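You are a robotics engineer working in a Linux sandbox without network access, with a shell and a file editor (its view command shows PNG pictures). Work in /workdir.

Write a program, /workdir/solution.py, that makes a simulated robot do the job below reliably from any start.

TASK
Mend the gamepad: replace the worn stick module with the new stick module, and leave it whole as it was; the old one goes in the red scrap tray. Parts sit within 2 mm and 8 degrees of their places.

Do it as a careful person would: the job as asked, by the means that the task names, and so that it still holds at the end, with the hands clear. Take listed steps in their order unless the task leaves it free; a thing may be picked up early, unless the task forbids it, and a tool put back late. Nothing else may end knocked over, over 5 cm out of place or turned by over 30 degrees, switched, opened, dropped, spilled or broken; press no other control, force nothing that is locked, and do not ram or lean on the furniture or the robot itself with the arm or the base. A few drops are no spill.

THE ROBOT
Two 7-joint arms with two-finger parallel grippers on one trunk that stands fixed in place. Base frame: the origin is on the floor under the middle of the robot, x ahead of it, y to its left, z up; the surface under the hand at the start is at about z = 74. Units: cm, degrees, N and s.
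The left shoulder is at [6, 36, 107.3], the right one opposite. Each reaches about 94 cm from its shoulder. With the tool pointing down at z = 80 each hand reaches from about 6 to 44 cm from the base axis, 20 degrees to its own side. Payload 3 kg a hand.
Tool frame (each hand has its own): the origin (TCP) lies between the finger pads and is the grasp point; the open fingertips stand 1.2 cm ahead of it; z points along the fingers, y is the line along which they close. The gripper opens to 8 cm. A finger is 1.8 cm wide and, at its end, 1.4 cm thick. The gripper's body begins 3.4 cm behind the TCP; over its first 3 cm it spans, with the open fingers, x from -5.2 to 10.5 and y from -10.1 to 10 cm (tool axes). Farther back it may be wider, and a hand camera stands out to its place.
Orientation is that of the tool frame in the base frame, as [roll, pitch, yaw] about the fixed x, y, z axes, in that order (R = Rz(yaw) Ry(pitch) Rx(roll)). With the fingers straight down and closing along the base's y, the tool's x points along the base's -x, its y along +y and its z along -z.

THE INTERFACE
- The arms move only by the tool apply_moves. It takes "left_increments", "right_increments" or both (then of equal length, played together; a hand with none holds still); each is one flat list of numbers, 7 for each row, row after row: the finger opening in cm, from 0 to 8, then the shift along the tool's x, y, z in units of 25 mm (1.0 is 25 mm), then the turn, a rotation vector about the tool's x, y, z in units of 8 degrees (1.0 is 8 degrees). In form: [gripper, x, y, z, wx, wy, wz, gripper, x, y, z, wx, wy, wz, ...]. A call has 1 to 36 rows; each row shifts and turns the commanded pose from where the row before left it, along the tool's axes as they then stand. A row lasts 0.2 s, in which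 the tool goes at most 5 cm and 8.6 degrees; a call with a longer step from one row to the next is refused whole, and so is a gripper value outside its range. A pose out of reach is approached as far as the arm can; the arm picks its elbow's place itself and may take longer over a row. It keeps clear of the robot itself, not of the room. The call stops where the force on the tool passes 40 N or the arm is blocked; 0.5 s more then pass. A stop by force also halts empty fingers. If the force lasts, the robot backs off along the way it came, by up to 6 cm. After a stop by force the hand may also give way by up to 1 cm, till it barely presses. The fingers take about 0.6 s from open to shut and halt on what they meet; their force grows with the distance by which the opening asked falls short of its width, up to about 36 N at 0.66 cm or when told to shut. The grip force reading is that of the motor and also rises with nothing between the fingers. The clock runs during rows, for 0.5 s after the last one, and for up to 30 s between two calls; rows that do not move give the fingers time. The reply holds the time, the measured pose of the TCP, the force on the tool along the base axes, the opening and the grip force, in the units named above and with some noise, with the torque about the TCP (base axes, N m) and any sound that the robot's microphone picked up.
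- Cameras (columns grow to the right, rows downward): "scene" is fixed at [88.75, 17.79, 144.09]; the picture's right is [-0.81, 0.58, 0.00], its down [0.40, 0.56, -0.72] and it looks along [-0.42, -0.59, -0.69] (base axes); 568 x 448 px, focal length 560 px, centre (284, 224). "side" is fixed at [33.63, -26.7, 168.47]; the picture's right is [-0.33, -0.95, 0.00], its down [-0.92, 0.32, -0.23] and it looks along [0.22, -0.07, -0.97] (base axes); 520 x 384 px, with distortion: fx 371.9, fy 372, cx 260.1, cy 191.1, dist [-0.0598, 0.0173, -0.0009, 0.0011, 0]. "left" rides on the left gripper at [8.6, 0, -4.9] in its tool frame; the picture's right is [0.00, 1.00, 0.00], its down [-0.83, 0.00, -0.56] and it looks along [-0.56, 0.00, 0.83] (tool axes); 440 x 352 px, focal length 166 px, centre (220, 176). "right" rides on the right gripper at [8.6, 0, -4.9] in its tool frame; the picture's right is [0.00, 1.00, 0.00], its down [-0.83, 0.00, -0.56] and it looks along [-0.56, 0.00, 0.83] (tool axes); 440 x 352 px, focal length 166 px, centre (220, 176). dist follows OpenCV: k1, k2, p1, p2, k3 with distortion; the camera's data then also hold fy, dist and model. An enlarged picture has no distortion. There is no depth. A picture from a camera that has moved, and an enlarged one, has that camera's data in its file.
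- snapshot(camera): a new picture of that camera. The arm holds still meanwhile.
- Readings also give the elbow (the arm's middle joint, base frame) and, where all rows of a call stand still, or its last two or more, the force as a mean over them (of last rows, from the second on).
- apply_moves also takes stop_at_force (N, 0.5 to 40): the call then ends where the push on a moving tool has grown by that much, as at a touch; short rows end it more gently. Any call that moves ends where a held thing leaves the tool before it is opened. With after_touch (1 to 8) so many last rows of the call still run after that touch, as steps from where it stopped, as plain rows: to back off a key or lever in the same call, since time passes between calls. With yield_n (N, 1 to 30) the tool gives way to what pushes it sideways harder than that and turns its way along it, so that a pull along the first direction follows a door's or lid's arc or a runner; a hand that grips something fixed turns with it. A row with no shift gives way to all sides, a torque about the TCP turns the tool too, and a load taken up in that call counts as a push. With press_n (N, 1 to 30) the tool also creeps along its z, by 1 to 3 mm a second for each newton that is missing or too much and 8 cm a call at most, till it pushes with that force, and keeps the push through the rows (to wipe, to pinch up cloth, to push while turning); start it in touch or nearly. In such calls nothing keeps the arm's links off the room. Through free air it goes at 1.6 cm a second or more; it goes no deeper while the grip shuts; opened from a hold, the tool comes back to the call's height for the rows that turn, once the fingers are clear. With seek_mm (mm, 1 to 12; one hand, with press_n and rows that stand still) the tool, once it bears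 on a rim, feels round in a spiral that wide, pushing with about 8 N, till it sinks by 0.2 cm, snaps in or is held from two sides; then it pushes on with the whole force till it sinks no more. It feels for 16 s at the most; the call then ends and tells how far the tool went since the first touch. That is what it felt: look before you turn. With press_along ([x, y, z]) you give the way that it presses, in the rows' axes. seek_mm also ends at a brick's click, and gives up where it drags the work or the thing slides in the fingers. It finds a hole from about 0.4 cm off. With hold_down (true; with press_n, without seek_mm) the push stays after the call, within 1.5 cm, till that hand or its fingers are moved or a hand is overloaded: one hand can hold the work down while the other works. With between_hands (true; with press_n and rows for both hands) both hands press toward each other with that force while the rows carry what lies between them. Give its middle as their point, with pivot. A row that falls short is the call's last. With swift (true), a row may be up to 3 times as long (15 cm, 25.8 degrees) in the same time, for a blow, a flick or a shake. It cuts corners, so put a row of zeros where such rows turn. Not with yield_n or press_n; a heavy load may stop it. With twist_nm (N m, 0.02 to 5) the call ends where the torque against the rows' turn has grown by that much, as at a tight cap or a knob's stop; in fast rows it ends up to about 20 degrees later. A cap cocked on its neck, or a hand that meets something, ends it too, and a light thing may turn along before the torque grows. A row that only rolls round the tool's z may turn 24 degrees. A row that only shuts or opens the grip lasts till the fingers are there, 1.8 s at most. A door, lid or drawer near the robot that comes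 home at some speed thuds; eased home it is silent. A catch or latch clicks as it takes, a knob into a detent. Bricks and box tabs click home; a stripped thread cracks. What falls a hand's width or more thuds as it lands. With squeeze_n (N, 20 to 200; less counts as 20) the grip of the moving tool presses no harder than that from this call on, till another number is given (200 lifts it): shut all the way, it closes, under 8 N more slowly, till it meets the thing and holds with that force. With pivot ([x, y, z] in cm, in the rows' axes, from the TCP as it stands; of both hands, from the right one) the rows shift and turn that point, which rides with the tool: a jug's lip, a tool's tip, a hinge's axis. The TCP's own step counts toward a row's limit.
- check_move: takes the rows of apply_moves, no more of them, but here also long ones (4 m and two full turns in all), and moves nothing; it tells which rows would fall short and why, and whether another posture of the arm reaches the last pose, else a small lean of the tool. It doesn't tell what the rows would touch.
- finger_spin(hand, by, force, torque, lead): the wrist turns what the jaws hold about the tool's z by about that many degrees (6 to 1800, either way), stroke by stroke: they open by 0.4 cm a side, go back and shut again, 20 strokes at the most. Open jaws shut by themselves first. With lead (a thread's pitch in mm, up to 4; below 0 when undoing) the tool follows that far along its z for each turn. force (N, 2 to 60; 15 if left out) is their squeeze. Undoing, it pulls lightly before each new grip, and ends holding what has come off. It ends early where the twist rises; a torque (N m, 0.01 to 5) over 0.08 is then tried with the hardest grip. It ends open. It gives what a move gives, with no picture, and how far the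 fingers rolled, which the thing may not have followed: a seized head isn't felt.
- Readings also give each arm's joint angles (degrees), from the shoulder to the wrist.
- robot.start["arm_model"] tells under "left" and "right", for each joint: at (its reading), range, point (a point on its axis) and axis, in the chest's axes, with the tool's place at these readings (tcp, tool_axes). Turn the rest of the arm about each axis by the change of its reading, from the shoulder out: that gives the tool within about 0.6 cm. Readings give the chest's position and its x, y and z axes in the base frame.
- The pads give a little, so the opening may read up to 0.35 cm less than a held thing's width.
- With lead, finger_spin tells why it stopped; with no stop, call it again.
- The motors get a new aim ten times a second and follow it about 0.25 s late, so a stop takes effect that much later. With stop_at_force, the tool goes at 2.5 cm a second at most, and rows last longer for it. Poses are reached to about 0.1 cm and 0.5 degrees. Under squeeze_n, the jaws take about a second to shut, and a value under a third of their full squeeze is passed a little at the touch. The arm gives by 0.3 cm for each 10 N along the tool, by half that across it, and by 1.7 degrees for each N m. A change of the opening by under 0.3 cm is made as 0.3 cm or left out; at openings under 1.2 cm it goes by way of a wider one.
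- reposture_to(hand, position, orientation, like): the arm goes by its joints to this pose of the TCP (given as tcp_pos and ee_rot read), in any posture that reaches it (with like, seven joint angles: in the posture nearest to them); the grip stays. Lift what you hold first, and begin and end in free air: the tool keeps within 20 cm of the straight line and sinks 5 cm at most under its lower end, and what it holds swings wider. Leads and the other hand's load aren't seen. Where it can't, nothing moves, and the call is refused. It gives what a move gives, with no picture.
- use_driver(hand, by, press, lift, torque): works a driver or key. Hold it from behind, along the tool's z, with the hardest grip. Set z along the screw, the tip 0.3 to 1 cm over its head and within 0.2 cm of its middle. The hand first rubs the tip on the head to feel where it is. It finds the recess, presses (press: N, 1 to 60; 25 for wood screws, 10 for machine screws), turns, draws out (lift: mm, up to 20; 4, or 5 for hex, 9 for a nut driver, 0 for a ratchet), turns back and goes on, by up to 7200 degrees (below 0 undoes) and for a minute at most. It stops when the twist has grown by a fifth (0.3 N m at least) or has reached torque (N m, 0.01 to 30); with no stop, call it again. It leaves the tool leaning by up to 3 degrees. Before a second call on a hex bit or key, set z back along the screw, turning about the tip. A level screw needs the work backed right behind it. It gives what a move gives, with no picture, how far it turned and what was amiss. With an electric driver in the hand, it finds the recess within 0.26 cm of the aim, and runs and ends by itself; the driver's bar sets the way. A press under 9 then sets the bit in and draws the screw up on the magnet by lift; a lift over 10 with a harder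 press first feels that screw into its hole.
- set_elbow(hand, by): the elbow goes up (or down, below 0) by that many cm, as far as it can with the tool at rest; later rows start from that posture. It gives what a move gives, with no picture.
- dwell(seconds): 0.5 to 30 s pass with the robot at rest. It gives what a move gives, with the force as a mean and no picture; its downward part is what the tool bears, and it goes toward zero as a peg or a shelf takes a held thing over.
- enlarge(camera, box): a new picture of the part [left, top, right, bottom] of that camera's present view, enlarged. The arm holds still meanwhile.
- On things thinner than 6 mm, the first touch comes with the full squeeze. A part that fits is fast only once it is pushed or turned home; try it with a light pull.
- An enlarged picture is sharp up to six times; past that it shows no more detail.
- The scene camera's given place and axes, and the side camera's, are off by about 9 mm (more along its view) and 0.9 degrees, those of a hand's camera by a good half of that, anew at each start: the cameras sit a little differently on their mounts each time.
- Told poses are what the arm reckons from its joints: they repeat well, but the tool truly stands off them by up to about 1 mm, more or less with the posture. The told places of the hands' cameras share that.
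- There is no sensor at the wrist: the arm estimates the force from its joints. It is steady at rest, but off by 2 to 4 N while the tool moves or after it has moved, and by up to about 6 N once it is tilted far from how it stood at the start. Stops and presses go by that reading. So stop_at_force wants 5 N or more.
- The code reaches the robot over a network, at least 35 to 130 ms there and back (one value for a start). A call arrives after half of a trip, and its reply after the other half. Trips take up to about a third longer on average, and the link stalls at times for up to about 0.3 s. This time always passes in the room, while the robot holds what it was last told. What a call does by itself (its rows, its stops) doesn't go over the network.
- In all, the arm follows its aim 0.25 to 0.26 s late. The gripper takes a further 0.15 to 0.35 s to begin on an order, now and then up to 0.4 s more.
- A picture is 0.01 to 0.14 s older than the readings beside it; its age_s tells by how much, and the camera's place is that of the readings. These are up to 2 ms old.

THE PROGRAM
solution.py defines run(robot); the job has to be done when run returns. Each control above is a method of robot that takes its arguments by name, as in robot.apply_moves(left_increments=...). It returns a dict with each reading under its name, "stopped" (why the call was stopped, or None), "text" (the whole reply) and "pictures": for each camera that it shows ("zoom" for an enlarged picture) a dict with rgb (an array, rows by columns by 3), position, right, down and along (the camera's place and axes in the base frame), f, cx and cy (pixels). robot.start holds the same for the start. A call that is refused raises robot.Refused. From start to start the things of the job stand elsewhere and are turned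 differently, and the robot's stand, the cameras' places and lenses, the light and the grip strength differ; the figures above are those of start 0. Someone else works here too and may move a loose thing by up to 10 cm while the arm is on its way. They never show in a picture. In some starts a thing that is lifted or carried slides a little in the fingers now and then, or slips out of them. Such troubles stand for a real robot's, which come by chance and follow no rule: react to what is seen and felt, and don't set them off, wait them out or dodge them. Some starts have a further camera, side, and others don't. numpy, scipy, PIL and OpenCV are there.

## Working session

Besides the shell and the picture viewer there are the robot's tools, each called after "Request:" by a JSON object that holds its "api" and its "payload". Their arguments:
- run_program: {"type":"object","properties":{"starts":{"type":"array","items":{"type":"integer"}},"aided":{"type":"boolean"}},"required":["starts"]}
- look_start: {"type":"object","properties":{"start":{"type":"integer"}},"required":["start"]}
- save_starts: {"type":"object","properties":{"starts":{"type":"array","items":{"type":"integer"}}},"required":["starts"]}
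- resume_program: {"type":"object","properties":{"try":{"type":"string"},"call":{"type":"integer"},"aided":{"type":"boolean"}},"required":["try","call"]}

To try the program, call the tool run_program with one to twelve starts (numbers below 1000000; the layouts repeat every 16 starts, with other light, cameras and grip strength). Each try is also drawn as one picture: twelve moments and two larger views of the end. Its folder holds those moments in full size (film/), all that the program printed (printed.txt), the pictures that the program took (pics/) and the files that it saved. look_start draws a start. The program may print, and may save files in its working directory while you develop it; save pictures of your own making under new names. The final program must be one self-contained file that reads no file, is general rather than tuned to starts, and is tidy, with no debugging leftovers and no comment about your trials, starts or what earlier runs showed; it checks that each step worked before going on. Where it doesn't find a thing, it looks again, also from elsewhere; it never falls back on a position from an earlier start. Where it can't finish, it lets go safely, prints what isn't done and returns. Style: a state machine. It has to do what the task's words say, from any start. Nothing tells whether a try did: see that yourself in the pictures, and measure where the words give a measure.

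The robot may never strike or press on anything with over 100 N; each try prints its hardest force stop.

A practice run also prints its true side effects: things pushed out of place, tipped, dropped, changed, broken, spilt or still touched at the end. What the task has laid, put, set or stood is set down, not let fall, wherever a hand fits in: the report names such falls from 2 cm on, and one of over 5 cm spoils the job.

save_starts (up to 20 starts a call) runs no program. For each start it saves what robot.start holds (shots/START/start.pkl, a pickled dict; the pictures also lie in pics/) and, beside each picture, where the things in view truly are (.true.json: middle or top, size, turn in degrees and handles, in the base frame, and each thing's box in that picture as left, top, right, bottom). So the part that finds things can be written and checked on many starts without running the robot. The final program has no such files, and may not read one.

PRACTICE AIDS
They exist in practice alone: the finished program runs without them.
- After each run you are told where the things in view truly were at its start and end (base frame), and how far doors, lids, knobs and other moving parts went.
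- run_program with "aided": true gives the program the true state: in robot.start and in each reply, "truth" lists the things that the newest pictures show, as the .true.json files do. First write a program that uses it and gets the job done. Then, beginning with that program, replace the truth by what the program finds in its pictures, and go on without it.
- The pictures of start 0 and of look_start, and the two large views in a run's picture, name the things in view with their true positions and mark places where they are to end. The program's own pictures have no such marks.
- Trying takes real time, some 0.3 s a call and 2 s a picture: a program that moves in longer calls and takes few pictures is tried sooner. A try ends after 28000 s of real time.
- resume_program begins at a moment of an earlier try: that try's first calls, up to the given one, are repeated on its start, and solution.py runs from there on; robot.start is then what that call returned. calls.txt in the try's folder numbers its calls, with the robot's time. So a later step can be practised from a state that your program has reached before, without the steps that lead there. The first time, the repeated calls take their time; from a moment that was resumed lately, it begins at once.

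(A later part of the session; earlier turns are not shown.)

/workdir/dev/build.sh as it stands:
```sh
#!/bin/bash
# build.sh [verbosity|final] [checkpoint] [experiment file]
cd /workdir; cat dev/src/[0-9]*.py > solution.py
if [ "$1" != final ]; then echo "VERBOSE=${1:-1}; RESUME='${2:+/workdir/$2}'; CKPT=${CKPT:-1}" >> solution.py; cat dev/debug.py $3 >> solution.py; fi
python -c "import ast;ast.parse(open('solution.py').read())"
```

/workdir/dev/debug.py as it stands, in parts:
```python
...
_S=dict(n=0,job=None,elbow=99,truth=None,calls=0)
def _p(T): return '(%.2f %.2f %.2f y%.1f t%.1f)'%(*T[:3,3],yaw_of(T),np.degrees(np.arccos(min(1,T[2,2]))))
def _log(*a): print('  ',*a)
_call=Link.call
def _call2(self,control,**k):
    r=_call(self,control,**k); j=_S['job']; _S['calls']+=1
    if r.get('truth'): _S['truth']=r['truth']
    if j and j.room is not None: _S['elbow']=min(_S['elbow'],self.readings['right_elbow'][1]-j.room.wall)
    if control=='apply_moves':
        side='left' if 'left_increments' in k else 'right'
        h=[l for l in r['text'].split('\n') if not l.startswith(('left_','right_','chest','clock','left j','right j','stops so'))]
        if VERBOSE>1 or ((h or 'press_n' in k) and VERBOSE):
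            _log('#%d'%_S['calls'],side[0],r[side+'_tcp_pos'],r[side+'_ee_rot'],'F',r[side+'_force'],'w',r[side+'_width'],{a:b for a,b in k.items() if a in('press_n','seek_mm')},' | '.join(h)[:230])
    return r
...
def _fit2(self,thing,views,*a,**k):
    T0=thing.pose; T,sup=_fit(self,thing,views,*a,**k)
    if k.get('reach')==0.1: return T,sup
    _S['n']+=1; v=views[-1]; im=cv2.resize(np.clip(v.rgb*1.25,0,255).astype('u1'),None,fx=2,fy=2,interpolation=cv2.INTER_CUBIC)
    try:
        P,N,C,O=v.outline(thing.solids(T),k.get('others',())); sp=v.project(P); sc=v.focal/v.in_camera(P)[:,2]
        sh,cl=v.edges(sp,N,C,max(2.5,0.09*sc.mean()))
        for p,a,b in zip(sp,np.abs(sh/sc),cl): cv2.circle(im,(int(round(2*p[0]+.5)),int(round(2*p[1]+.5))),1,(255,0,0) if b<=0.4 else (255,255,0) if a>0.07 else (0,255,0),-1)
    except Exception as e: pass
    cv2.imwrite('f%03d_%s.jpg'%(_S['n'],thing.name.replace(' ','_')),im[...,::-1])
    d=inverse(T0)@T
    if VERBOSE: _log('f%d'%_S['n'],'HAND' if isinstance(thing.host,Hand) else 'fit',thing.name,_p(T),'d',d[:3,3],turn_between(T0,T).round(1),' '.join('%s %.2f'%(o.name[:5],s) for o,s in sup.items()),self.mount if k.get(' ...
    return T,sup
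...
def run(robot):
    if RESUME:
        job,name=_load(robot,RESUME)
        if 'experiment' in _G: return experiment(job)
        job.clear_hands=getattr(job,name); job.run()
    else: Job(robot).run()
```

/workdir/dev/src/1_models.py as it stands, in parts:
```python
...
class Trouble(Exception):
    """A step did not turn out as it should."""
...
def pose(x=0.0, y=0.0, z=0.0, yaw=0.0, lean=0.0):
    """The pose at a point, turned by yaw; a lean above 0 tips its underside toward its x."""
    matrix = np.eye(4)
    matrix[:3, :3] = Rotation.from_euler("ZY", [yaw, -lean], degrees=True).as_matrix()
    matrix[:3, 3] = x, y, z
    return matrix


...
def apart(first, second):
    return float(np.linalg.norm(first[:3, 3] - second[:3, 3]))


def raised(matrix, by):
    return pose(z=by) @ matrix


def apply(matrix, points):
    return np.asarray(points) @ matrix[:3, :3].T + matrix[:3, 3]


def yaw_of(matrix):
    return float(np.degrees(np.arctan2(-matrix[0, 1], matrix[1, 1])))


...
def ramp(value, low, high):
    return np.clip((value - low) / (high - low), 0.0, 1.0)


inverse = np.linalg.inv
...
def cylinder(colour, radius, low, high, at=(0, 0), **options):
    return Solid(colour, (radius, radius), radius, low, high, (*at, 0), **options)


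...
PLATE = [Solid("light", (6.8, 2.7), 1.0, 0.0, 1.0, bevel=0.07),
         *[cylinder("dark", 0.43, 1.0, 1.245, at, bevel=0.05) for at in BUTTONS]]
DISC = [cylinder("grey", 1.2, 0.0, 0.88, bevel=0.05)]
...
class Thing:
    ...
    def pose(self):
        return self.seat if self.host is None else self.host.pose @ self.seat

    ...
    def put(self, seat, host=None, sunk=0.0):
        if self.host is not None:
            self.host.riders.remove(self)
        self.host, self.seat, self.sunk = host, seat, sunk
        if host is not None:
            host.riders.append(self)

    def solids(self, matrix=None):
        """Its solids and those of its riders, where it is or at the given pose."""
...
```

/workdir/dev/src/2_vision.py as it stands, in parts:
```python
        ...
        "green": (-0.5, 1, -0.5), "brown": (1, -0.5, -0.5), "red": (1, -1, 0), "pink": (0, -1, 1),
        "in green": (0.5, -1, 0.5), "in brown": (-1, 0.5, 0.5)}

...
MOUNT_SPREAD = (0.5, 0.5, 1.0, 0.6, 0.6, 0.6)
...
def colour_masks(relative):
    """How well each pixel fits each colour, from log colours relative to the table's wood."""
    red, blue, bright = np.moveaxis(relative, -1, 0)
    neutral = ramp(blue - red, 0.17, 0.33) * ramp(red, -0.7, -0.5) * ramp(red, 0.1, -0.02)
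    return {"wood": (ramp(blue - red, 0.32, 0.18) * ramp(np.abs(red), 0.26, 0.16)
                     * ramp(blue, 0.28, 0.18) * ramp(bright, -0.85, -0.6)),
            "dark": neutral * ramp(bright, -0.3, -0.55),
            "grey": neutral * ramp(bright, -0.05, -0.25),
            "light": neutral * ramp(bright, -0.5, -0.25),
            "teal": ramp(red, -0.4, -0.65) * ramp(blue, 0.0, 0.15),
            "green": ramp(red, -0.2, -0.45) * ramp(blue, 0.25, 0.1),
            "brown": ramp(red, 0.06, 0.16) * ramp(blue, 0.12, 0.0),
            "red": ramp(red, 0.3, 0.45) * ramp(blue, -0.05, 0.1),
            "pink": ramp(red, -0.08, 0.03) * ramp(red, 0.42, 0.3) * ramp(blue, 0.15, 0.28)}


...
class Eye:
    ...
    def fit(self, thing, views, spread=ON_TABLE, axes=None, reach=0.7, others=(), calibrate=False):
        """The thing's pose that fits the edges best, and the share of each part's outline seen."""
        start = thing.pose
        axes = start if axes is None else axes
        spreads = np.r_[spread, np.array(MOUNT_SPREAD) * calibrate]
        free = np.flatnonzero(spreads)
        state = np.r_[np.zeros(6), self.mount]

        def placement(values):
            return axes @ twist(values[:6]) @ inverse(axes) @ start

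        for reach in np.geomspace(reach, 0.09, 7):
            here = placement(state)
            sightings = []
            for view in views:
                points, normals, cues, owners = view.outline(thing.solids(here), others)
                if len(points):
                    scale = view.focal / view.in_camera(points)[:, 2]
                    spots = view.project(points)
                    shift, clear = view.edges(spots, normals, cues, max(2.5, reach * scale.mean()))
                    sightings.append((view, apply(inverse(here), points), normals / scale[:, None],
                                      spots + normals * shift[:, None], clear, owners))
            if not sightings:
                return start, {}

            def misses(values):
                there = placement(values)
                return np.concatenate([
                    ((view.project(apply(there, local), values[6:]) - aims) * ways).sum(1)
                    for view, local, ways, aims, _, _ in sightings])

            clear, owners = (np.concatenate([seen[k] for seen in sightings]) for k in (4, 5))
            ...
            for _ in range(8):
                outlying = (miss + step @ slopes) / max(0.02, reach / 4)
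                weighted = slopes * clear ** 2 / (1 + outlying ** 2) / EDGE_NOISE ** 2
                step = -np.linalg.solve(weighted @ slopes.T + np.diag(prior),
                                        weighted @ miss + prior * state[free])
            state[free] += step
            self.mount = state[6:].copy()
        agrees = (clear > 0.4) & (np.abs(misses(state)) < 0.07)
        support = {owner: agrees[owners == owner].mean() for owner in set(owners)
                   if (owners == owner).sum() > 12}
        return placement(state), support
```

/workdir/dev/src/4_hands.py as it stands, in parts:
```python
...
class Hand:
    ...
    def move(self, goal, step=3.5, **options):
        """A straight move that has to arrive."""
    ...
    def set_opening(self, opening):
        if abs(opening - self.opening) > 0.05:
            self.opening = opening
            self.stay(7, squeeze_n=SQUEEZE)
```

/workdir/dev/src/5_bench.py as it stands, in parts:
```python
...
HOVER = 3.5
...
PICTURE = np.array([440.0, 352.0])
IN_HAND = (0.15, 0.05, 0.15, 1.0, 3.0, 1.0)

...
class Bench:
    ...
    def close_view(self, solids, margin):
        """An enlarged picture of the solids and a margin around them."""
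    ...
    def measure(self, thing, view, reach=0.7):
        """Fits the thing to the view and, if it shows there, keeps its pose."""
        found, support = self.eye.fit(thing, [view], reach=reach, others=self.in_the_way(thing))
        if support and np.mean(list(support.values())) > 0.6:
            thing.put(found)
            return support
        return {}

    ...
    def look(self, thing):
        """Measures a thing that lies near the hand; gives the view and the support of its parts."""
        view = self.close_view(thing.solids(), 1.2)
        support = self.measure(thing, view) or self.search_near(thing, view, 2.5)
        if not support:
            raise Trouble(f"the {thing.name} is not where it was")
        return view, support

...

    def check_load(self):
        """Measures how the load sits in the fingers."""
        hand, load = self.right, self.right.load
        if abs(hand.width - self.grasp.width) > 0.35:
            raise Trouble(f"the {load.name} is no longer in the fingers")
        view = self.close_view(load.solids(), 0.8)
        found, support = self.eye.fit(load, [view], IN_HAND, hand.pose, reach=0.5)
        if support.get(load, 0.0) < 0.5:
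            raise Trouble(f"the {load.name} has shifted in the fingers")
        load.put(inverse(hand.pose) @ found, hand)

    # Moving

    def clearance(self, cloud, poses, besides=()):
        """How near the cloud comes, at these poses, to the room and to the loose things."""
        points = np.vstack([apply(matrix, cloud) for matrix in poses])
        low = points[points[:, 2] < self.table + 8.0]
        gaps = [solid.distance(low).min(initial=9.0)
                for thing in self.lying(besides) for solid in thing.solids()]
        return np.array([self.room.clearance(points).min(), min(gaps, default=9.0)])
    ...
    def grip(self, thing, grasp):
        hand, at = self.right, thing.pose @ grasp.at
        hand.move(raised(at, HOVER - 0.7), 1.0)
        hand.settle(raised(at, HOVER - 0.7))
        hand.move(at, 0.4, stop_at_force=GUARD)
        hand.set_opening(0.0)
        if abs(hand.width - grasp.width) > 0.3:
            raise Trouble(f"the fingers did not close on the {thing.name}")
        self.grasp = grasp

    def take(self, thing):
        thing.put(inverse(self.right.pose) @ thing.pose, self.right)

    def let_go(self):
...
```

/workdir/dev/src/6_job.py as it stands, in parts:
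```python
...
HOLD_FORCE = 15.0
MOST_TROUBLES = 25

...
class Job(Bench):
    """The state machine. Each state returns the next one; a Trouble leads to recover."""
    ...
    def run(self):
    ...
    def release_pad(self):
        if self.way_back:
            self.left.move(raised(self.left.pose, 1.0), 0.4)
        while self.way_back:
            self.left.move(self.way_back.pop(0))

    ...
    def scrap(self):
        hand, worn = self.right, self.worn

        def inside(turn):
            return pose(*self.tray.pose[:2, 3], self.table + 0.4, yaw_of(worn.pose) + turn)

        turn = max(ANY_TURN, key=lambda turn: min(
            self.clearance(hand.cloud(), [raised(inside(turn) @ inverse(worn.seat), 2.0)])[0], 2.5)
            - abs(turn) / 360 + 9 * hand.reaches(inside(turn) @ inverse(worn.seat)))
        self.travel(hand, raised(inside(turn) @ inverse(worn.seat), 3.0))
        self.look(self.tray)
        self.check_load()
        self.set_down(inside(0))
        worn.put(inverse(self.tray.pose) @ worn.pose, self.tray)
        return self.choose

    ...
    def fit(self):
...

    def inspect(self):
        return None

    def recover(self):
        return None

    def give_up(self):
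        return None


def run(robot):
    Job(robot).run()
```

View /workdir/dev/v.png

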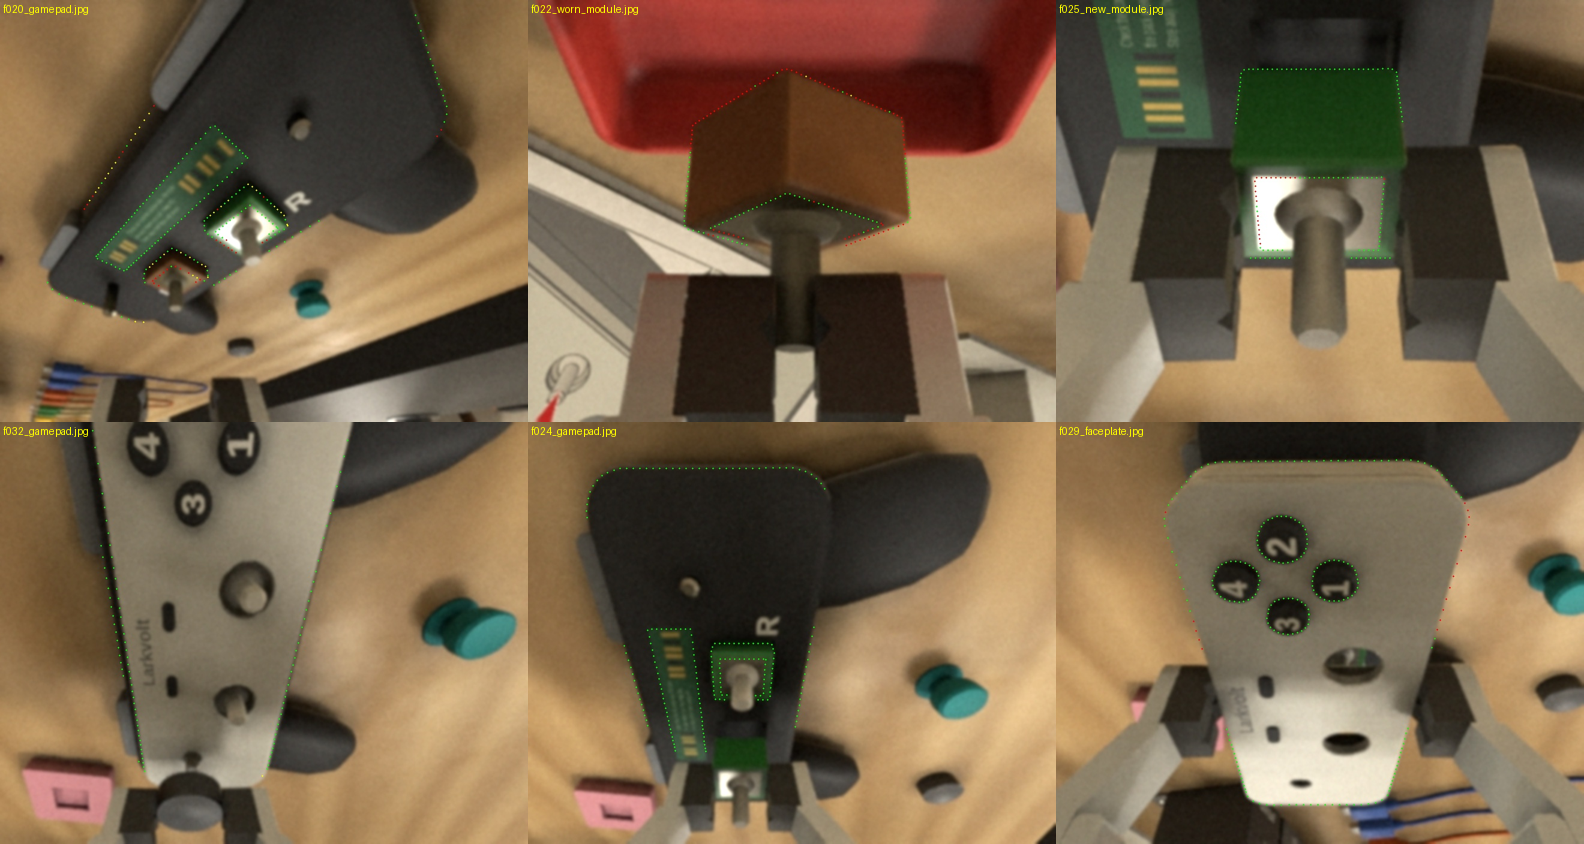

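```bash
cd /workdir; cat > dev/ed.py <<'E'
M='dev/src/1_models.py'; V='dev/src/2_vision.py'; R='dev/src/3_room.py'; H='dev/src/4_hands.py'; B='dev/src/5_bench.py'; J='dev/src/6_job.py'; D='dev/debug.py'
def sub(f,old,new):
    s=open(f).read(); assert s.count(old)==1,(f,old,s.count(old)); open(f,'w').write(s.replace(old,new))
def between(f,a,b,new):
    s=open(f).read(); i=s.index(a); j=s.index(b,i) if b else len(s); open(f,'w').write(s[:i]+new+s[j:])
E
python - <<'E'
exec(open('dev/ed.py').read())
sub(M,'*[cylinder("dark", 0.43,','*[cylinder("button", 0.43,')
sub(V,'"in green": (0.5, -1, 0.5),','"button": (0, -1, 0), "in green": (0.5, -1, 0.5),')
sub(V,'''            "grey": neutral''','''            "button": neutral * ramp(bright, -0.2, -0.45),
            "grey": neutral''')
sub(V,'''        spreads = np.r_[spread, np.array(MOUNT_SPREAD) * calibrate]
''','''        spreads = np.r_[spread, np.array(MOUNT_SPREAD) * calibrate]
        spreads[5] *= thing.symmetry > 0
''')
sub(V,'''        support = {owner: agrees[owners == owner].mean() for owner in set(owners)
                   if (owners == owner).sum() > 12}
        return placement(state), support
''','''        support = {owner: agrees[owners == owner].mean() for owner in set(owners)
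                   if (owners == owner).sum() > 12}
        return placement(state), {**support, "all": agrees.sum() / max(len(agrees), 40)}
''')
sub(V,'return start, {}','return start, {"all": 0.0}')
sub(B,'if support and np.mean(list(support.values())) > 0.6:','if support["all"] > 0.55:')
between(B,'    def check_load(self):','    # Moving','''    def holds(self):
        return abs(self.right.width - self.grasp.width) < 0.35

    def check_load(self):
        """Measures how the load sits in the fingers."""
        hand, load = self.right, self.right.load
        if not self.holds():
            raise Trouble(f"the {load.name} is no longer in the fingers")
        view = self.close_view(load.solids(), 0.8)
        found, support = self.eye.fit(load, [view], SLID, hand.pose, reach=0.6)
        if apart(found, load.pose) < 0.17:
            found, support = self.eye.fit(load, [view], IN_HAND, hand.pose, reach=0.3)
        if support["all"] < 0.5:
            raise Trouble(f"the {load.name} has shifted in the fingers")
        load.put(inverse(hand.pose) @ found, hand)

''')
sub(B,'IN_HAND = (0.15, 0.05, 0.15, 1.0, 3.0, 1.0)','IN_HAND = (0.1, 0.05, 0.005, 0.5, 1.5, 1.0)\nSLID = (0.5, 0.05, 0.5, 1.0, 8.0, 1.0)')
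sub(J,'''        self.look(self.tray)
        self.check_load()
''','''        self.look(self.tray)
        if not self.holds():
            raise Trouble("the worn module is no longer in the fingers")
''')
between(J,'    def inspect(self):','def run(robot):','''    def inspect(self):
        return None

    def recover(self):
        hand, load = self.right, self.right.load
        self.release_pad()
        if self.pad_origin is None:
            hand.move(raised(hand.pose, max(0.0, self.table + 25.0 - hand.pose[2, 3])))
            return self.clear_hands
        if load and self.holds():
            hand.move(raised(hand.pose, 2.0), 0.3)
            return self.scrap if load is self.worn else self.park
        if load:
            load.put(pose(*load.pose[:2, 3], self.table, yaw_of(load.pose)))
        if hand.opening == 0.0:
            hand.set_opening(self.grasp.opening)
        hand.move(raised(hand.pose, HOVER), 1.0)
        return self.choose

    def give_up(self):
        return None


''')
sub(B,'''        hand.set_opening(0.0)
        if abs(hand.width - grasp.width) > 0.3:
            raise Trouble(f"the fingers did not close on the {thing.name}")
        self.grasp = grasp
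''','''        self.grasp = grasp
        hand.set_opening(0.0)
        if not self.holds():
            raise Trouble(f"the fingers did not close on the {thing.name}")
''')
sub(J,'MOST_TROUBLES = 25','MOST_TROUBLES = 4')
# debug: log to a file, compare with truth
sub(D,"def _log(*a): print('  ',*a)","""_F=open('log.txt','w',buffering=1); _print=print
def _log(*a): _print('  ',*a,file=_F)
def print(*a):
    _print(*a,file=_F)
    if not str(a[0]).startswith('>'): _print('#%d'%_S['calls'],' '.join(map(str,a))[:160])
_TN={'gamepad':('gamepad shell',(0,-2.0)),'faceplate':('faceplate',(0,0)),'holder':('pink parts',(0,0)),'scrap tray':('red scrap',(0,0)),'right cap':('thumb cap',(0,0)),'left cap':('thumb cap',(0,0)),'direction disc':('direction',(0,0)),'new module':('stick module',(0,0)),'worn module':('worn stick',(0,0))}
def _true(thing,T):
    if not _S['truth']: return ''
    n,o=_TN[thing.name]; mid={'faceplate':.62,'direction disc':.44}.get(thing.name,1.4 if 'module' in thing.name else .85)
    p=apply(T,[*o,mid]); c=[t for t in _S['truth'] if t['name'].startswith(n) and t.get('centre')]
    if not c: return 'T-'
    t=min(c,key=lambda t:np.linalg.norm(np.array(t['centre'])-p)); e=np.array(t['centre'])-p
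    return 'T%s y%s t%s'%(e.round(1)[:3 if isinstance(thing.host,Hand) else 2],t.get('yaw'),t.get('tilt'))""")
sub(D,"' '.join('%s %.2f'%(o.name[:5],s) for o,s in sup.items()),","' '.join('%s %.2f'%(getattr(o,'name',o)[:5],s) for o,s in sup.items()),_true(thing,T),")
sub(D,"' | '.join(h)[:230])","' | '.join(h).replace('the force on the tool changed by as much as was asked','TOUCH').split('; the commanded')[0][:230])")
sub(D,"    else: Job(robot).run()","    else: Job(robot).run()\n    _print('end; elbow gap %.0f; cpu %.0f'%(_S['elbow'],_t.process_time()))")
E
CKPT=1 dev/build.sh 1; df -h /workdir | tail -1; du -sh runs/033_start0
```

```text
/dev/vda        252G  2.0G   80G   3% /
88M	runs/033_start0
```

Request:
{"api": "run_program", "payload": {"starts": [1,2,3,4,5,6], "aided": true}}

```text
start 1: the program ran to its end; ended at 244 s after 144 calls; force stops 0; side effects: gp plate is still touched; picture: runs/034_start1/film.png
truly, at the start (base frame, cm): gamepad shell middle [57.9, -29.5, 75.9], turned -93.0 degrees; stick module middle [74.2, -14.2, 76.0], turned -85.0 degrees; faceplate middle [59.9, -29.6, 76.8], turned -93.0 degrees; thumb cap middle [59.1, -27.7, 78.1], turned -93.0 degrees; thumb cap middle [58.9, -31.4, 78.1], turned -93.0 degrees; direction disc middle [60.8, -24.8, 77.7], turned -93.0 degrees; red scrap tray top [55.0, -9.5, 74.4], turned 90.0 degrees; blue lead middle [46.2, 5.0, 74.3]; blue plug middle [57.4, 2.6, 74.6], turned -90.0 degrees; blue plug middle [57.4, 7.4, 74.6], turned -90.0 degrees; orange lead middle [46.2, 16.0, 74.3]; orange plug middle [57.4, 13.6, 74.5], turned -90.0 degrees; red scrap tray middle [55.0, -9.5, 75.0], turned -90.0 degrees; orange plug middle [57.4, 18.4, 74.5], turned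 -90.0 degrees; green plug middle [57.7, 24.6, 74.6], turned -90.0 degrees; green lead middle [46.2, 27.0, 74.3]
truly, at the end (base frame, cm): gamepad shell middle [58.1, -29.5, 75.9], turned -93.0 degrees; stick module middle [74.2, -14.2, 76.0], turned -85.0 degrees; stick module middle [59.0, -31.4, 76.8], turned -93.0 degrees; faceplate middle [60.1, -29.6, 76.8], turned -93.0 degrees; thumb cap middle [50.8, -29.0, 74.9], turned -93.0 degrees; thumb cap middle [68.9, -33.2, 74.9], turned -93.0 degrees; direction disc middle [63.3, -17.6, 74.4], turned -93.0 degrees; worn stick module middle [59.3, -27.6, 76.8], turned -93.0 degrees; red scrap tray top [55.0, -9.5, 74.4], turned 90.0 degrees; red scrap tray middle [55.0, -9.5, 75.0], turned -90.0 degrees; pink parts holder middle [74.2, -14.2, 74.5], turned -85.0 degrees; blue plug middle [57.4, 2.6, 74.6], turned -90.0 degrees; blue lead middle [46.2, 5.0, 74.3]; blue plug middle [57.4, 7.4, 74.6], turned -90.0 degrees; gamepad leaflet middle [90.8, -28.9, 87.3], turned -98.0 degrees; orange plug middle [57.4, 13.6, 74.5], turned -90.0 degrees
#135 take_off: the left hand fell short
#138 recover: the left hand fell short
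#141 recover: the left hand fell short
#144 recover: the left hand fell short
#144 not done: the worn module is not in the tray
#144 not done: the new module is not on the pad
#144 not done: the right cap is not on the pad
#144 not done: the left cap is not on the pad
#144 not done: the direction disc is not on the pad
end; elbow gap 12; cpu 19

start 2: the program ran to its end; ended at 265 s after 156 calls; force stops 0; side effects: gp plate is still touched; picture: runs/034_start2/film.png
truly, at the start (base frame, cm): gamepad shell middle [60.4, -31.9, 75.9], turned -108.0 degrees; stick module middle [64.2, -17.3, 76.0], turned -109.0 degrees; faceplate middle [62.3, -32.5, 76.8], turned -108.0 degrees; thumb cap middle [62.1, -30.4, 78.1], turned -108.0 degrees; thumb cap middle [60.8, -34.0, 78.1], turned -108.0 degrees; direction disc middle [64.4, -28.1, 77.7], turned -108.0 degrees; red scrap tray top [52.0, -13.0, 74.4], turned 16.0 degrees; blue plug middle [52.4, 2.6, 74.6], turned -90.0 degrees; red scrap tray middle [52.0, -13.0, 75.0], turned -164.0 degrees; blue plug middle [52.4, 7.4, 74.6], turned -90.0 degrees; pink parts holder middle [64.2, -17.3, 74.5], turned -109.0 degrees; blue lead middle [41.2, 5.0, 74.3]; orange plug middle [52.4, 13.6, 74.5], turned -90.0 degrees; orange plug middle [52.4, 18.4, 74.5], turned -90.0 degrees; orange lead middle [41.2, 16.0, 74.3]; wiring chart middle [84.4, 21.5, 92.8], turned -90.0 degrees
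truly, at the end (base frame, cm): gamepad shell middle [54.8, -33.4, 75.9], turned -92.0 degrees; stick module middle [64.2, -17.3, 76.0], turned -109.0 degrees; stick module middle [55.8, -35.3, 76.8], turned -92.0 degrees; faceplate middle [56.8, -33.5, 76.8], turned -92.0 degrees; thumb cap middle [46.5, -33.5, 74.9], turned -93.0 degrees; thumb cap middle [66.1, -36.1, 74.9], turned -93.0 degrees; direction disc middle [43.7, -26.0, 74.4], turned -92.0 degrees; worn stick module middle [56.0, -31.6, 76.8], turned -92.0 degrees; red scrap tray top [52.0, -13.0, 74.4], turned 16.0 degrees; red scrap tray middle [52.0, -13.0, 75.0], turned -164.0 degrees; pink parts holder middle [64.2, -17.3, 74.5], turned -109.0 degrees; blue plug middle [52.4, 2.6, 74.6], turned -90.0 degrees; blue lead middle [41.2, 5.0, 74.3]; gamepad leaflet middle [86.9, -27.4, 87.3], turned -94.0 degrees; blue plug middle [52.4, 7.4, 74.6], turned -90.0 degrees; orange plug middle [52.4, 13.6, 74.5], turned -90.0 degrees
#101 choose: the right hand was stopped: stopped in row 8 (right hand): the arm was blocked (forearm on something outside); the commanded pose is now the measured on
#102 recover: the right hand was stopped: stopped in row 4 (right hand): the arm was blocked (forearm on something outside); the commanded pose is now the measured o
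#104 choose: the right hand was stopped: stopped in row 2 (right hand): the arm was blocked (forearm on something outside); the commanded pose is now the measured on
#156 take_off: the left hand fell short
#156 not done: the worn module is not in the tray
#156 not done: the new module is not on the pad
#156 not done: the right cap is not on the pad
#156 not done: the left cap is not on the pad
#156 not done: the direction disc is not on the pad
end; elbow gap 10; cpu 21

start 3: the program ran to its end; ended at 290 s after 165 calls; force stops 0; side effects: gp plate is still touched; picture: runs/034_start3/film.png
truly, at the start (base frame, cm): gamepad shell middle [67.4, -40.4, 75.9], turned -100.0 degrees; stick module middle [71.1, -18.0, 76.0], turned -96.0 degrees; faceplate middle [69.4, -40.7, 76.8], turned -100.0 degrees; thumb cap middle [68.8, -38.7, 78.1], turned -100.0 degrees; thumb cap middle [68.2, -42.4, 78.1], turned -100.0 degrees; direction disc middle [70.8, -36.1, 77.7], turned -100.0 degrees; red scrap tray top [59.5, -19.1, 74.4], turned -149.0 degrees; blue lead middle [51.2, 0.0, 74.3]; blue plug middle [62.4, -2.4, 74.6], turned -90.0 degrees; blue plug middle [62.4, 2.4, 74.6], turned -90.0 degrees; orange lead middle [51.2, 11.0, 74.3]; red scrap tray middle [59.5, -19.1, 75.0], turned 31.0 degrees; orange plug middle [62.4, 8.6, 74.5], turned -90.0 degrees; orange plug middle [62.4, 13.4, 74.5], turned -90.0 degrees; pink parts holder middle [71.1, -18.0, 74.5], turned -96.0 degrees; green lead middle [51.2, 22.0, 74.3]
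truly, at the end (base frame, cm): gamepad shell middle [59.4, -36.6, 75.9], turned -92.0 degrees; stick module middle [71.1, -18.0, 76.0], turned -96.0 degrees; stick module middle [60.5, -38.5, 76.8], turned -92.0 degrees; faceplate middle [61.4, -36.6, 76.8], turned -92.0 degrees; thumb cap middle [49.5, -33.4, 74.9], turned -92.0 degrees; thumb cap middle [48.1, -39.1, 74.9], turned -91.0 degrees; direction disc middle [48.2, -27.7, 74.4], turned -91.0 degrees; worn stick module middle [60.6, -34.7, 76.8], turned -92.0 degrees; red scrap tray top [59.5, -19.1, 74.4], turned -149.0 degrees; red scrap tray middle [59.5, -19.1, 75.0], turned 31.0 degrees; pink parts holder middle [71.1, -18.0, 74.5], turned -96.0 degrees; gamepad leaflet middle [87.5, -35.8, 87.3], turned -91.0 degrees; blue lead middle [51.2, 0.0, 74.3]; blue plug middle [62.4, -2.4, 74.6], turned -90.0 degrees; blue plug middle [62.4, 2.4, 74.6], turned -90.0 degrees; orange plug middle [62.4, 8.6, 74.5], turned -90.0 degrees
#79 choose: the right hand was stopped: stopped in row 9 (right hand): the arm was blocked (forearm on something outside); the commanded pose is now the measured on
#80 recover: the right hand was stopped: stopped in row 4 (right hand): the arm was blocked (forearm on something outside); the commanded pose is now the measured o
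#162 take_off: the left hand fell short
#165 recover: the left hand fell short
#165 not done: the worn module is not in the tray
#165 not done: the new module is not on the pad
#165 not done: the right cap is not on the pad
#165 not done: the left cap is not on the pad
#165 not done: the direction disc is not on the pad
end; elbow gap 11; cpu 21

start 4: the program ran to its end; ended at 1 s after 4 calls; force stops 0; side effects: none; picture: runs/034_start4/film.png
truly, at the start (base frame, cm): gamepad shell middle [49.1, -36.5, 75.9], turned -90.0 degrees; stick module middle [55.1, -14.4, 76.0], turned -103.0 degrees; faceplate middle [51.1, -36.5, 76.8], turned -90.0 degrees; thumb cap middle [50.2, -34.6, 78.1], turned -90.0 degrees; thumb cap middle [50.2, -38.4, 78.1], turned -90.0 degrees; direction disc middle [51.7, -31.7, 77.7], turned -90.0 degrees; red scrap tray top [45.0, -9.5, 74.4], turned 90.0 degrees; blue plug middle [47.4, 2.6, 74.6], turned -90.0 degrees; red scrap tray middle [45.0, -9.5, 75.0], turned -90.0 degrees; blue plug middle [47.4, 7.4, 74.6], turned -90.0 degrees; pink parts holder middle [55.1, -14.4, 74.5], turned -103.0 degrees; blue lead middle [36.2, 5.0, 74.3]; orange plug middle [47.4, 13.6, 74.5], turned -90.0 degrees; orange plug middle [47.4, 18.4, 74.5], turned -90.0 degrees; orange lead middle [36.2, 16.0, 74.3]; green plug middle [47.7, 24.6, 74.6], turned -90.0 degrees
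truly, at the end (base frame, cm): gamepad shell middle [49.1, -36.5, 75.9], turned -90.0 degrees; stick module middle [55.1, -14.4, 76.0], turned -103.0 degrees; faceplate middle [51.1, -36.5, 76.8], turned -90.0 degrees; thumb cap middle [50.2, -34.6, 78.1], turned -90.0 degrees; thumb cap middle [50.2, -38.4, 78.1], turned -90.0 degrees; direction disc middle [51.7, -31.7, 77.7], turned -90.0 degrees; red scrap tray top [45.0, -9.5, 74.4], turned 90.0 degrees; blue plug middle [47.4, 2.6, 74.6], turned -90.0 degrees; red scrap tray middle [45.0, -9.5, 75.0], turned -90.0 degrees; blue plug middle [47.4, 7.4, 74.6], turned -90.0 degrees; pink parts holder middle [55.1, -14.4, 74.5], turned -103.0 degrees; blue lead middle [36.2, 5.0, 74.3]; orange plug middle [47.4, 13.6, 74.5], turned -90.0 degrees; orange plug middle [47.4, 18.4, 74.5], turned -90.0 degrees; orange lead middle [36.2, 16.0, 74.3]; green plug middle [47.7, 24.6, 74.6], turned -90.0 degrees
#0 clear_hands: apply_moves was refused: 8.02 is not a number from 0 to 8
#0 recover: apply_moves was refused: 8.02 is not a number from 0 to 8
#0 recover: apply_moves was refused: 8.02 is not a number from 0 to 8
#0 recover: apply_moves was refused: 8.02 is not a number from 0 to 8
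#0 not done: the worn module is not in the tray
#0 not done: the new module is not on the pad
end; elbow gap 99; cpu 1

start 5: the program ran to its end; ended at 397 s after 216 calls; force stops 0; side effects: gp shell is still touched; gp plate is still touched; picture: runs/034_start5/film.png
truly, at the start (base frame, cm): gamepad shell middle [68.8, -41.3, 75.9], turned -117.0 degrees; stick module middle [77.6, -25.7, 76.0], turned -71.0 degrees; faceplate middle [70.6, -42.3, 76.8], turned -117.0 degrees; thumb cap middle [70.6, -40.1, 78.1], turned -117.0 degrees; thumb cap middle [68.9, -43.5, 78.1], turned -117.0 degrees; direction disc middle [73.3, -38.2, 77.7], turned -117.0 degrees; red scrap tray top [56.0, -24.2, 74.4], turned 54.0 degrees; blue lead middle [51.2, 0.0, 74.3]; blue plug middle [62.4, -2.4, 74.6], turned -90.0 degrees; blue plug middle [62.4, 2.4, 74.6], turned -90.0 degrees; orange lead middle [51.2, 11.0, 74.3]; orange plug middle [62.4, 8.6, 74.5], turned -90.0 degrees; red scrap tray middle [56.0, -24.2, 75.0], turned -126.0 degrees; orange plug middle [62.4, 13.4, 74.5], turned -90.0 degrees; green lead middle [51.2, 22.0, 74.3]; green plug middle [62.7, 19.6, 74.6], turned -90.0 degrees
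truly, at the end (base frame, cm): gamepad shell middle [52.1, -40.2, 75.9], turned -117.0 degrees; stick module middle [77.6, -25.7, 76.0], turned -71.0 degrees; stick module middle [52.2, -42.4, 76.8], turned -117.0 degrees; faceplate middle [53.8, -41.1, 77.0], turned -117.0 degrees; thumb cap middle [45.0, -36.6, 74.9], turned -117.0 degrees; thumb cap middle [66.8, -51.1, 74.9], turned 145.0 degrees; direction disc middle [62.9, -30.2, 74.4], turned -117.0 degrees; worn stick module middle [53.9, -39.0, 76.8], turned -117.0 degrees; red scrap tray top [56.0, -24.2, 74.4], turned 54.0 degrees; red scrap tray middle [56.0, -24.2, 75.0], turned -126.0 degrees; pink parts holder middle [77.6, -25.7, 74.5], turned -71.0 degrees; blue lead middle [51.2, 0.0, 74.3]; blue plug middle [62.4, -2.4, 74.6], turned -90.0 degrees; blue plug middle [62.4, 2.4, 74.6], turned -90.0 degrees; orange lead middle [51.2, 11.0, 74.3]; gamepad leaflet middle [95.2, -33.9, 87.3], turned -98.0 degrees
#71 park: the right hand was stopped: stopped in row 4 (right hand): the held thing left the tool; the commanded pose is now the measured one
#156 take_off: the faceplate did not come off
#186 take_off: the faceplate did not come off
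#216 take_off: the faceplate did not come off
#216 not done: the worn module is not in the tray
#216 not done: the new module is not on the pad
#216 not done: the right cap is not on the pad
#216 not done: the left cap is not on the pad
#216 not done: the direction disc is not on the pad
end; elbow gap 15; cpu 24

start 6: the program ran to its end; ended at 86 s after 47 calls; force stops 0; side effects: none; picture: runs/034_start6/film.png
truly, at the start (base frame, cm): gamepad shell middle [50.8, -35.6, 75.9], turned -84.0 degrees; stick module middle [47.8, -9.2, 76.0], turned -75.0 degrees; faceplate middle [52.8, -35.4, 76.8], turned -84.0 degrees; thumb cap middle [51.7, -33.6, 78.1], turned -84.0 degrees; thumb cap middle [52.1, -37.3, 78.1], turned -84.0 degrees; direction disc middle [52.9, -30.5, 77.7], turned -84.0 degrees; red scrap tray top [53.4, -19.7, 74.4], turned -55.0 degrees; pink parts holder middle [47.8, -9.2, 74.5], turned -75.0 degrees; wiring chart middle [79.4, 21.5, 92.8], turned -90.0 degrees; blue plug middle [47.4, 2.6, 74.6], turned -90.0 degrees; gamepad leaflet middle [80.4, -24.6, 87.3], turned -83.0 degrees; red scrap tray middle [53.4, -19.7, 75.0], turned 125.0 degrees; blue plug middle [47.4, 7.4, 74.6], turned -90.0 degrees; orange plug middle [47.4, 13.6, 74.5], turned -90.0 degrees; orange plug middle [47.4, 18.4, 74.5], turned -90.0 degrees; blue lead middle [36.2, 5.0, 74.3]
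truly, at the end (base frame, cm): gamepad shell middle [50.8, -35.6, 75.9], turned -84.0 degrees; stick module middle [47.8, -9.2, 76.0], turned -75.0 degrees; faceplate middle [52.8, -35.4, 76.8], turned -84.0 degrees; thumb cap middle [51.7, -33.6, 78.1], turned -84.0 degrees; thumb cap middle [52.1, -37.3, 78.1], turned -84.0 degrees; direction disc middle [52.9, -30.5, 77.7], turned -84.0 degrees; red scrap tray top [53.4, -19.7, 74.4], turned -55.0 degrees; green lead middle [36.2, 27.0, 74.3]; lens brush middle [37.0, 49.0, 78.4], turned -90.0 degrees; orange lead middle [36.2, 16.0, 74.3]; green plug middle [47.7, 29.4, 74.6], turned -90.0 degrees; green plug middle [47.7, 24.6, 74.6], turned -90.0 degrees; small spray bottle middle [44.0, 49.5, 79.3], turned -90.0 degrees; red scrap tray middle [53.4, -19.7, 75.0], turned 125.0 degrees; orange plug middle [47.4, 18.4, 74.5], turned -90.0 degrees; gamepad leaflet middle [80.4, -24.6, 87.3], turned -83.0 degrees
#38 take_off: the right hand was stopped: stopped in row 7 (right hand): the arm was blocked (forearm on something outside); the commanded pose is now the measured 
#39 recover: the right hand was stopped: stopped in row 4 (right hand): the arm was blocked (forearm on something outside); the commanded pose is now the measured o
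#46 take_off: the right hand was stopped: stopped in row 8 (right hand): the arm was blocked (forearm on something outside); the commanded pose is now the measured 
#47 recover: the right hand was stopped: stopped in row 4 (right hand): the arm was blocked; the commanded pose is now the measured one
#47 not done: the worn module is not in the tray
#47 not done: the new module is not on the pad
end; elbow gap 10; cpu 15
```

```bash
cd /workdir; tail -22 runs/034_start1/log.txt | cut -c1-220; echo; sed -n '/take_off right/,$p' runs/034_start5/log.txt | cut -c1-220 | head -60; echo; tail -12 runs/034_start6/log.txt | cut -c1-220; sed -n 125,136p runs/034_start1/calls.txt
```

```text
take_off: the left hand fell short
> recover faceplate #135 t236 elb 12
   #136 l [49.41, -16.07, 87.11] [179.9, 27.3, 93.8] F [2.3, 1.9, 2.9] w 8.0 {} left hand out of reach, approached as far as the arm can: row 2 (row 2: the arm would meet the other arm; short by 0.3 cm and 0.0 degrees)
   #137 l [49.41, -16.07, 87.11] [179.9, 27.3, 93.8] F [2.3, 2.1, 2.9] w 8.0 {} left hand out of reach, approached as far as the arm can: row 1 (row 1: the arm would meet the other arm; short by 0.3 cm and 0.0 degrees)
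   #138 l [49.41, -16.07, 87.11] [179.9, 27.3, 93.8] F [2.3, 2.0, 3.0] w 8.0 {} left hand out of reach, approached as far as the arm can: row 1 (row 1: the arm would meet the other arm; short by 0.3 cm and 0.0 degrees)
recover: the left hand fell short
> recover faceplate #138 t239 elb 12
   #139 l [49.41, -16.07, 87.11] [179.9, 27.3, 93.8] F [2.2, 2.0, 2.8] w 8.0 {} left hand out of reach, approached as far as the arm can: row 1 (row 1: the arm would meet the other arm; short by 0.3 cm and 0.0 degrees)
   #140 l [49.41, -16.07, 87.11] [179.9, 27.3, 93.8] F [2.3, 1.9, 2.9] w 8.0 {} left hand out of reach, approached as far as the arm can: row 1 (row 1: the arm would meet the other arm; short by 0.3 cm and 0.0 degrees)
   #141 l [49.41, -16.07, 87.11] [179.9, 27.3, 93.8] F [2.2, 2.0, 2.8] w 8.0 {} left hand out of reach, approached as far as the arm can: row 1 (row 1: the arm would meet the other arm; short by 0.3 cm and 0.0 degrees)
recover: the left hand fell short
> recover faceplate #141 t241 elb 12
   #142 l [49.41, -16.07, 87.11] [179.9, 27.3, 93.8] F [2.2, 1.9, 2.9] w 8.0 {} left hand out of reach, approached as far as the arm can: row 1 (row 1: the arm would meet the other arm; short by 0.3 cm and 0.0 degrees)
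   #143 l [49.41, -16.07, 87.11] [179.9, 27.3, 93.8] F [2.3, 2.0, 2.9] w 8.0 {} left hand out of reach, approached as far as the arm can: row 1 (row 1: the arm would meet the other arm; short by 0.3 cm and 0.0 degrees)
   #144 l [49.41, -16.07, 87.11] [179.9, 27.3, 93.8] F [2.2, 2.0, 2.9] w 8.0 {} left hand out of reach, approached as far as the arm can: row 1 (row 1: the arm would meet the other arm; short by 0.3 cm and 0.0 degrees)
recover: the left hand fell short
> give_up faceplate #144 t244 elb 12
not done: the worn module is not in the tray
not done: the new module is not on the pad
not done: the right cap is not on the pad
not done: the left cap is not on the pad
not done: the direction disc is not on the pad

> take_off right cap #58 t101 elb 15
   f9 fit gamepad (53.97 -40.93 74.00 y-117.6 t0.0) d [-0.02  0.01  0.  ] [ 0.   0.  -0.1] gamep 0.62 direc 1.00 right 0.94 facep 1.00 left  0.96 all 0.92 T[-0.  -0.1] y-117.0 t0 
   #67 r [52.25, -42.2, 79.34] [-179.8, 0.2, -117.7] F [1.1, -1.2, 2.0] w 1.74 {} heard: pop
> park right cap #68 t121 elb 15
   f10 HAND right cap (52.20 -42.52 79.38 y-117.6 t3.1) d [ 0.34 -0.    0.35] [0.  3.1 0. ] right 0.90 all 0.90 T[ 0.2  0.3 -0.3] y-117.0 t0 
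   #71 r [64.66, -45.04, 79.55] [-179.7, -2.9, -117.7] F [0.1, -2.3, 0.9] w 0.93 {} stopped in row 4 (right hand): the held thing left the tool
park: the right hand was stopped: stopped in row 4 (right hand): the held thing left the tool; the commanded pose is now the measured one
> recover right cap #71 t124 elb 15
> choose right cap #73 t128 elb 15
> take_off left cap #77 t135 elb 15
   f11 fit gamepad (53.86 -40.97 74.00 y-117.7 t0.0) d [ 0.09 -0.08  0.  ] [ 0.   0.  -0.1] left  1.00 facep 1.00 gamep 0.88 direc 1.00 all 0.98 T[ 0.  -0.2] y-117.0 t0 
   #90 r [53.96, -38.82, 79.38] [-179.9, -0.2, -117.4] F [0.2, -0.5, 0.0] w 1.74 {} heard: pop
> park left cap #91 t158 elb 15
   f12 HAND left cap (53.91 -38.92 79.08 y-117.7 t0.2) d [ 0.08 -0.02  0.1 ] [-0.1  0.  -0. ] left  0.99 all 0.99 T[ 0.1  0.  -0. ] y-117.0 t0 
   f13 HAND left cap (53.98 -38.80 78.98 y-117.7 t0.6) d [-0.05 -0.02  0.  ] [-0.   0.6  0. ] left  1.00 all 1.00 T[ 0.  -0.1  0.1] y-117.0 t0 
   #95 r [44.97, -36.46, 75.8] [-179.9, -0.8, -117.5] F [1.4, -2.1, 0.9] w 1.74 {} stopped in row 8 (right hand): TOUCH
   f14 fit left cap (44.96 -36.50 74.00 y-117.8 t0.0) d [0.01 0.01 0.  ] [ 0.  0. -0.] left  1.00 all 1.00 T[ 0.  -0.1] y-117.0 t0 
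> choose left cap #98 t169 elb 15
> take_off direction disc #102 t177 elb 15
   f15 fit gamepad (53.82 -40.94 74.00 y-117.6 t0.0) d [-0.01 -0.06  0.  ] [0.  0.  0.1] direc 0.94 facep 1.00 gamep 0.44 all 0.94 T[ 0.1 -0.1] y-117.0 t0 
   #118 l [46.54, -33.4, 77.54] [179.9, 27.1, 95.4] F [-0.7, 0.2, 2.8] w 8.0 {} stopped in row 16 (left hand): TOUCH
   #119 l [46.55, -33.46, 77.45] [178.6, 27.3, 95.3] F [-6.6, 6.0, 15.5] w 7.92 {'press_n': 15.0} 
   #120 r [56.48, -36.9, 79.57] [-179.9, 21.3, -75.3] F [0.6, -1.4, 0.2] w 2.26 {} heard: pop
> park direction disc #126 t224 elb 15
   f16 HAND direction disc (56.68 -37.32 78.90 y-117.1 t11.2) d [0.27 0.24 0.37] [-7.4  8.2 -0. ] direc 0.75 all 0.75 T[-0.1  0.3 -0.3] y-117.0 t0 
   #130 r [62.81, -29.93, 75.75] [180.0, 10.1, -75.1] F [1.1, -0.3, 1.6] w 2.26 {} stopped in row 3 (right hand): TOUCH
   f17 fit direction disc (62.83 -30.07 74.00 y-117.4 t0.0) d [-0.33 -0.39  0.  ] [ 0.  0. -0.] direc 0.96 all 0.96 T[ 0.1 -0.1] y-117.0 t0 
> choose direction disc #133 t234 elb 15
> take_off faceplate #137 t241 elb 15
   f18 fit gamepad (53.79 -41.02 74.00 y-117.6 t0.0) d [0.08 0.02 0.  ] [ 0.  0. -0.] facep 1.00 gamep 0.60 all 0.91 T[ 0.1 -0.1] y-117.0 t0 
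   #153 l [46.71, -31.47, 77.55] [179.8, 26.8, 70.8] F [-1.5, -1.5, 1.8] w 8.0 {} stopped in row 16 (left hand): TOUCH
   #154 l [46.72, -31.49, 77.42] [178.4, 26.9, 70.2] F [-6.2, 2.6, 14.9] w 7.92 {'press_n': 15.0} 
   #156 r [52.7, -43.07, 78.03] [179.7, 0.5, -117.4] F [0.6, -0.2, 2.9] w 5.37 {} heard: pop
take_off: the faceplate did not come off
> recover faceplate #156 t280 elb 15
> choose faceplate #163 t292 elb 15
> take_off faceplate #167 t299 elb 15
   f19 fit gamepad (53.78 -41.03 74.00 y-117.8 t0.0) d [ 0.01 -0.01  0.  ] [ 0.   0.  -0.2] facep 1.00 gamep 0.62 all 0.92 T[-0.  -0.2] y-118.0 t0 
   #183 l [46.69, -31.43, 77.54] [179.6, 26.8, 70.3] F [-3.1, -1.3, 2.6] w 8.0 {} stopped in row 18 (left hand): TOUCH
   #184 l [46.71, -31.44, 77.45] [178.7, 27.0, 69.8] F [-4.9, 6.7, 14.5] w 7.92 {'press_n': 15.0} 
   #186 r [52.75, -42.95, 77.82] [-179.8, -0.1, -117.8] F [1.4, -1.0, 0.5] w 5.34 {} stopped in row 8 (right hand): TOUCH
take_off: the faceplate did not come off
> recover faceplate #186 t338 elb 15
> choose faceplate #193 t352 elb 15
> take_off faceplate #197 t358 elb 15
   f20 fit gamepad (53.82 -40.97 74.00 y-117.9 t0.0) d [-0.07  0.01  0.  ] [ 0.   0.  -0.1] facep 1.00 gamep 0.73 all 0.94 T[-0.1 -0.2] y-117.0 t0 
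   #213 l [46.79, -31.43, 77.55] [179.8, 27.1, 70.3] F [-3.2, -1.1, 3.1] w 7.97 {} stopped in row 18 (left hand): TOUCH
   #214 l [46.83, -31.41, 77.48] [179.0, 27.1, 69.5] F [-7.2, 2.0, 14.2] w 7.92 {'press_n': 15.0} 
take_off: the faceplate did not come off
> give_up faceplate #216 t397 elb 15
not done: the worn module is not in the tray
not done: the new module is not on the pad
not done: the right cap is not on the pad
not done: the left cap is not on the pad
not done: the direction disc is not on the pad

   #42 r [49.53, -12.72, 113.31] [-179.9, -25.2, -89.9] F [-1.1, -1.4, 1.4] w 8.0 {} hardest press of base, trunk or arm so far: 45 N
   #43 r [49.43, -12.72, 108.13] [-179.9, -25.1, -90.4] F [0.3, 0.3, 2.3] w 8.0 {} hardest press of base, trunk or arm so far: 45 N
> take_off right cap #44 t78 elb 10
   #45 r [49.44, -12.7, 108.15] [-179.9, -25.0, -90.3] F [0.4, 0.4, 1.9] w 3.45 {} hardest press of base, trunk or arm so far: 45 N
   #46 r [51.66, -33.11, 107.95] [179.8, -4.0, -84.4] F [0.1, 0.0, 1.2] w 3.45 {} the right forearm leant on something, up to 36 N | hardest press of base, trunk or arm so far: 45 N | stopped in row 8 (right hand): the a
take_off: the right hand was stopped: stopped in row 8 (right hand): the arm was blocked (forearm on something outside); the commanded pose is now the measured one
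> recover right cap #46 t84 elb 10
   #47 r [51.68, -32.77, 110.45] [179.5, -4.5, -84.1] F [0.6, -0.6, -0.3] w 3.45 {} the right forearm leant on something, up to 47 N | hardest press of base, trunk or arm so far: 47 N | stopped in row 4 (right hand): the
recover: the right hand was stopped: stopped in row 4 (right hand): the arm was blocked; the commanded pose is now the measured one
> give_up right cap #47 t86 elb 10
not done: the worn module is not in the tray
not done: the new module is not on the pad
125 219.5 s apply_moves
126 221.3 s apply_moves
127 223.6 s apply_moves
128 223.7 s enlarge
129 224.6 s apply_moves
130 226.8 s apply_moves
131 229.4 s apply_moves
132 232.8 s apply_moves
133 234.3 s apply_moves
134 235.1 s apply_moves
135 236.1 s apply_moves
136 237.2 s apply_moves
```

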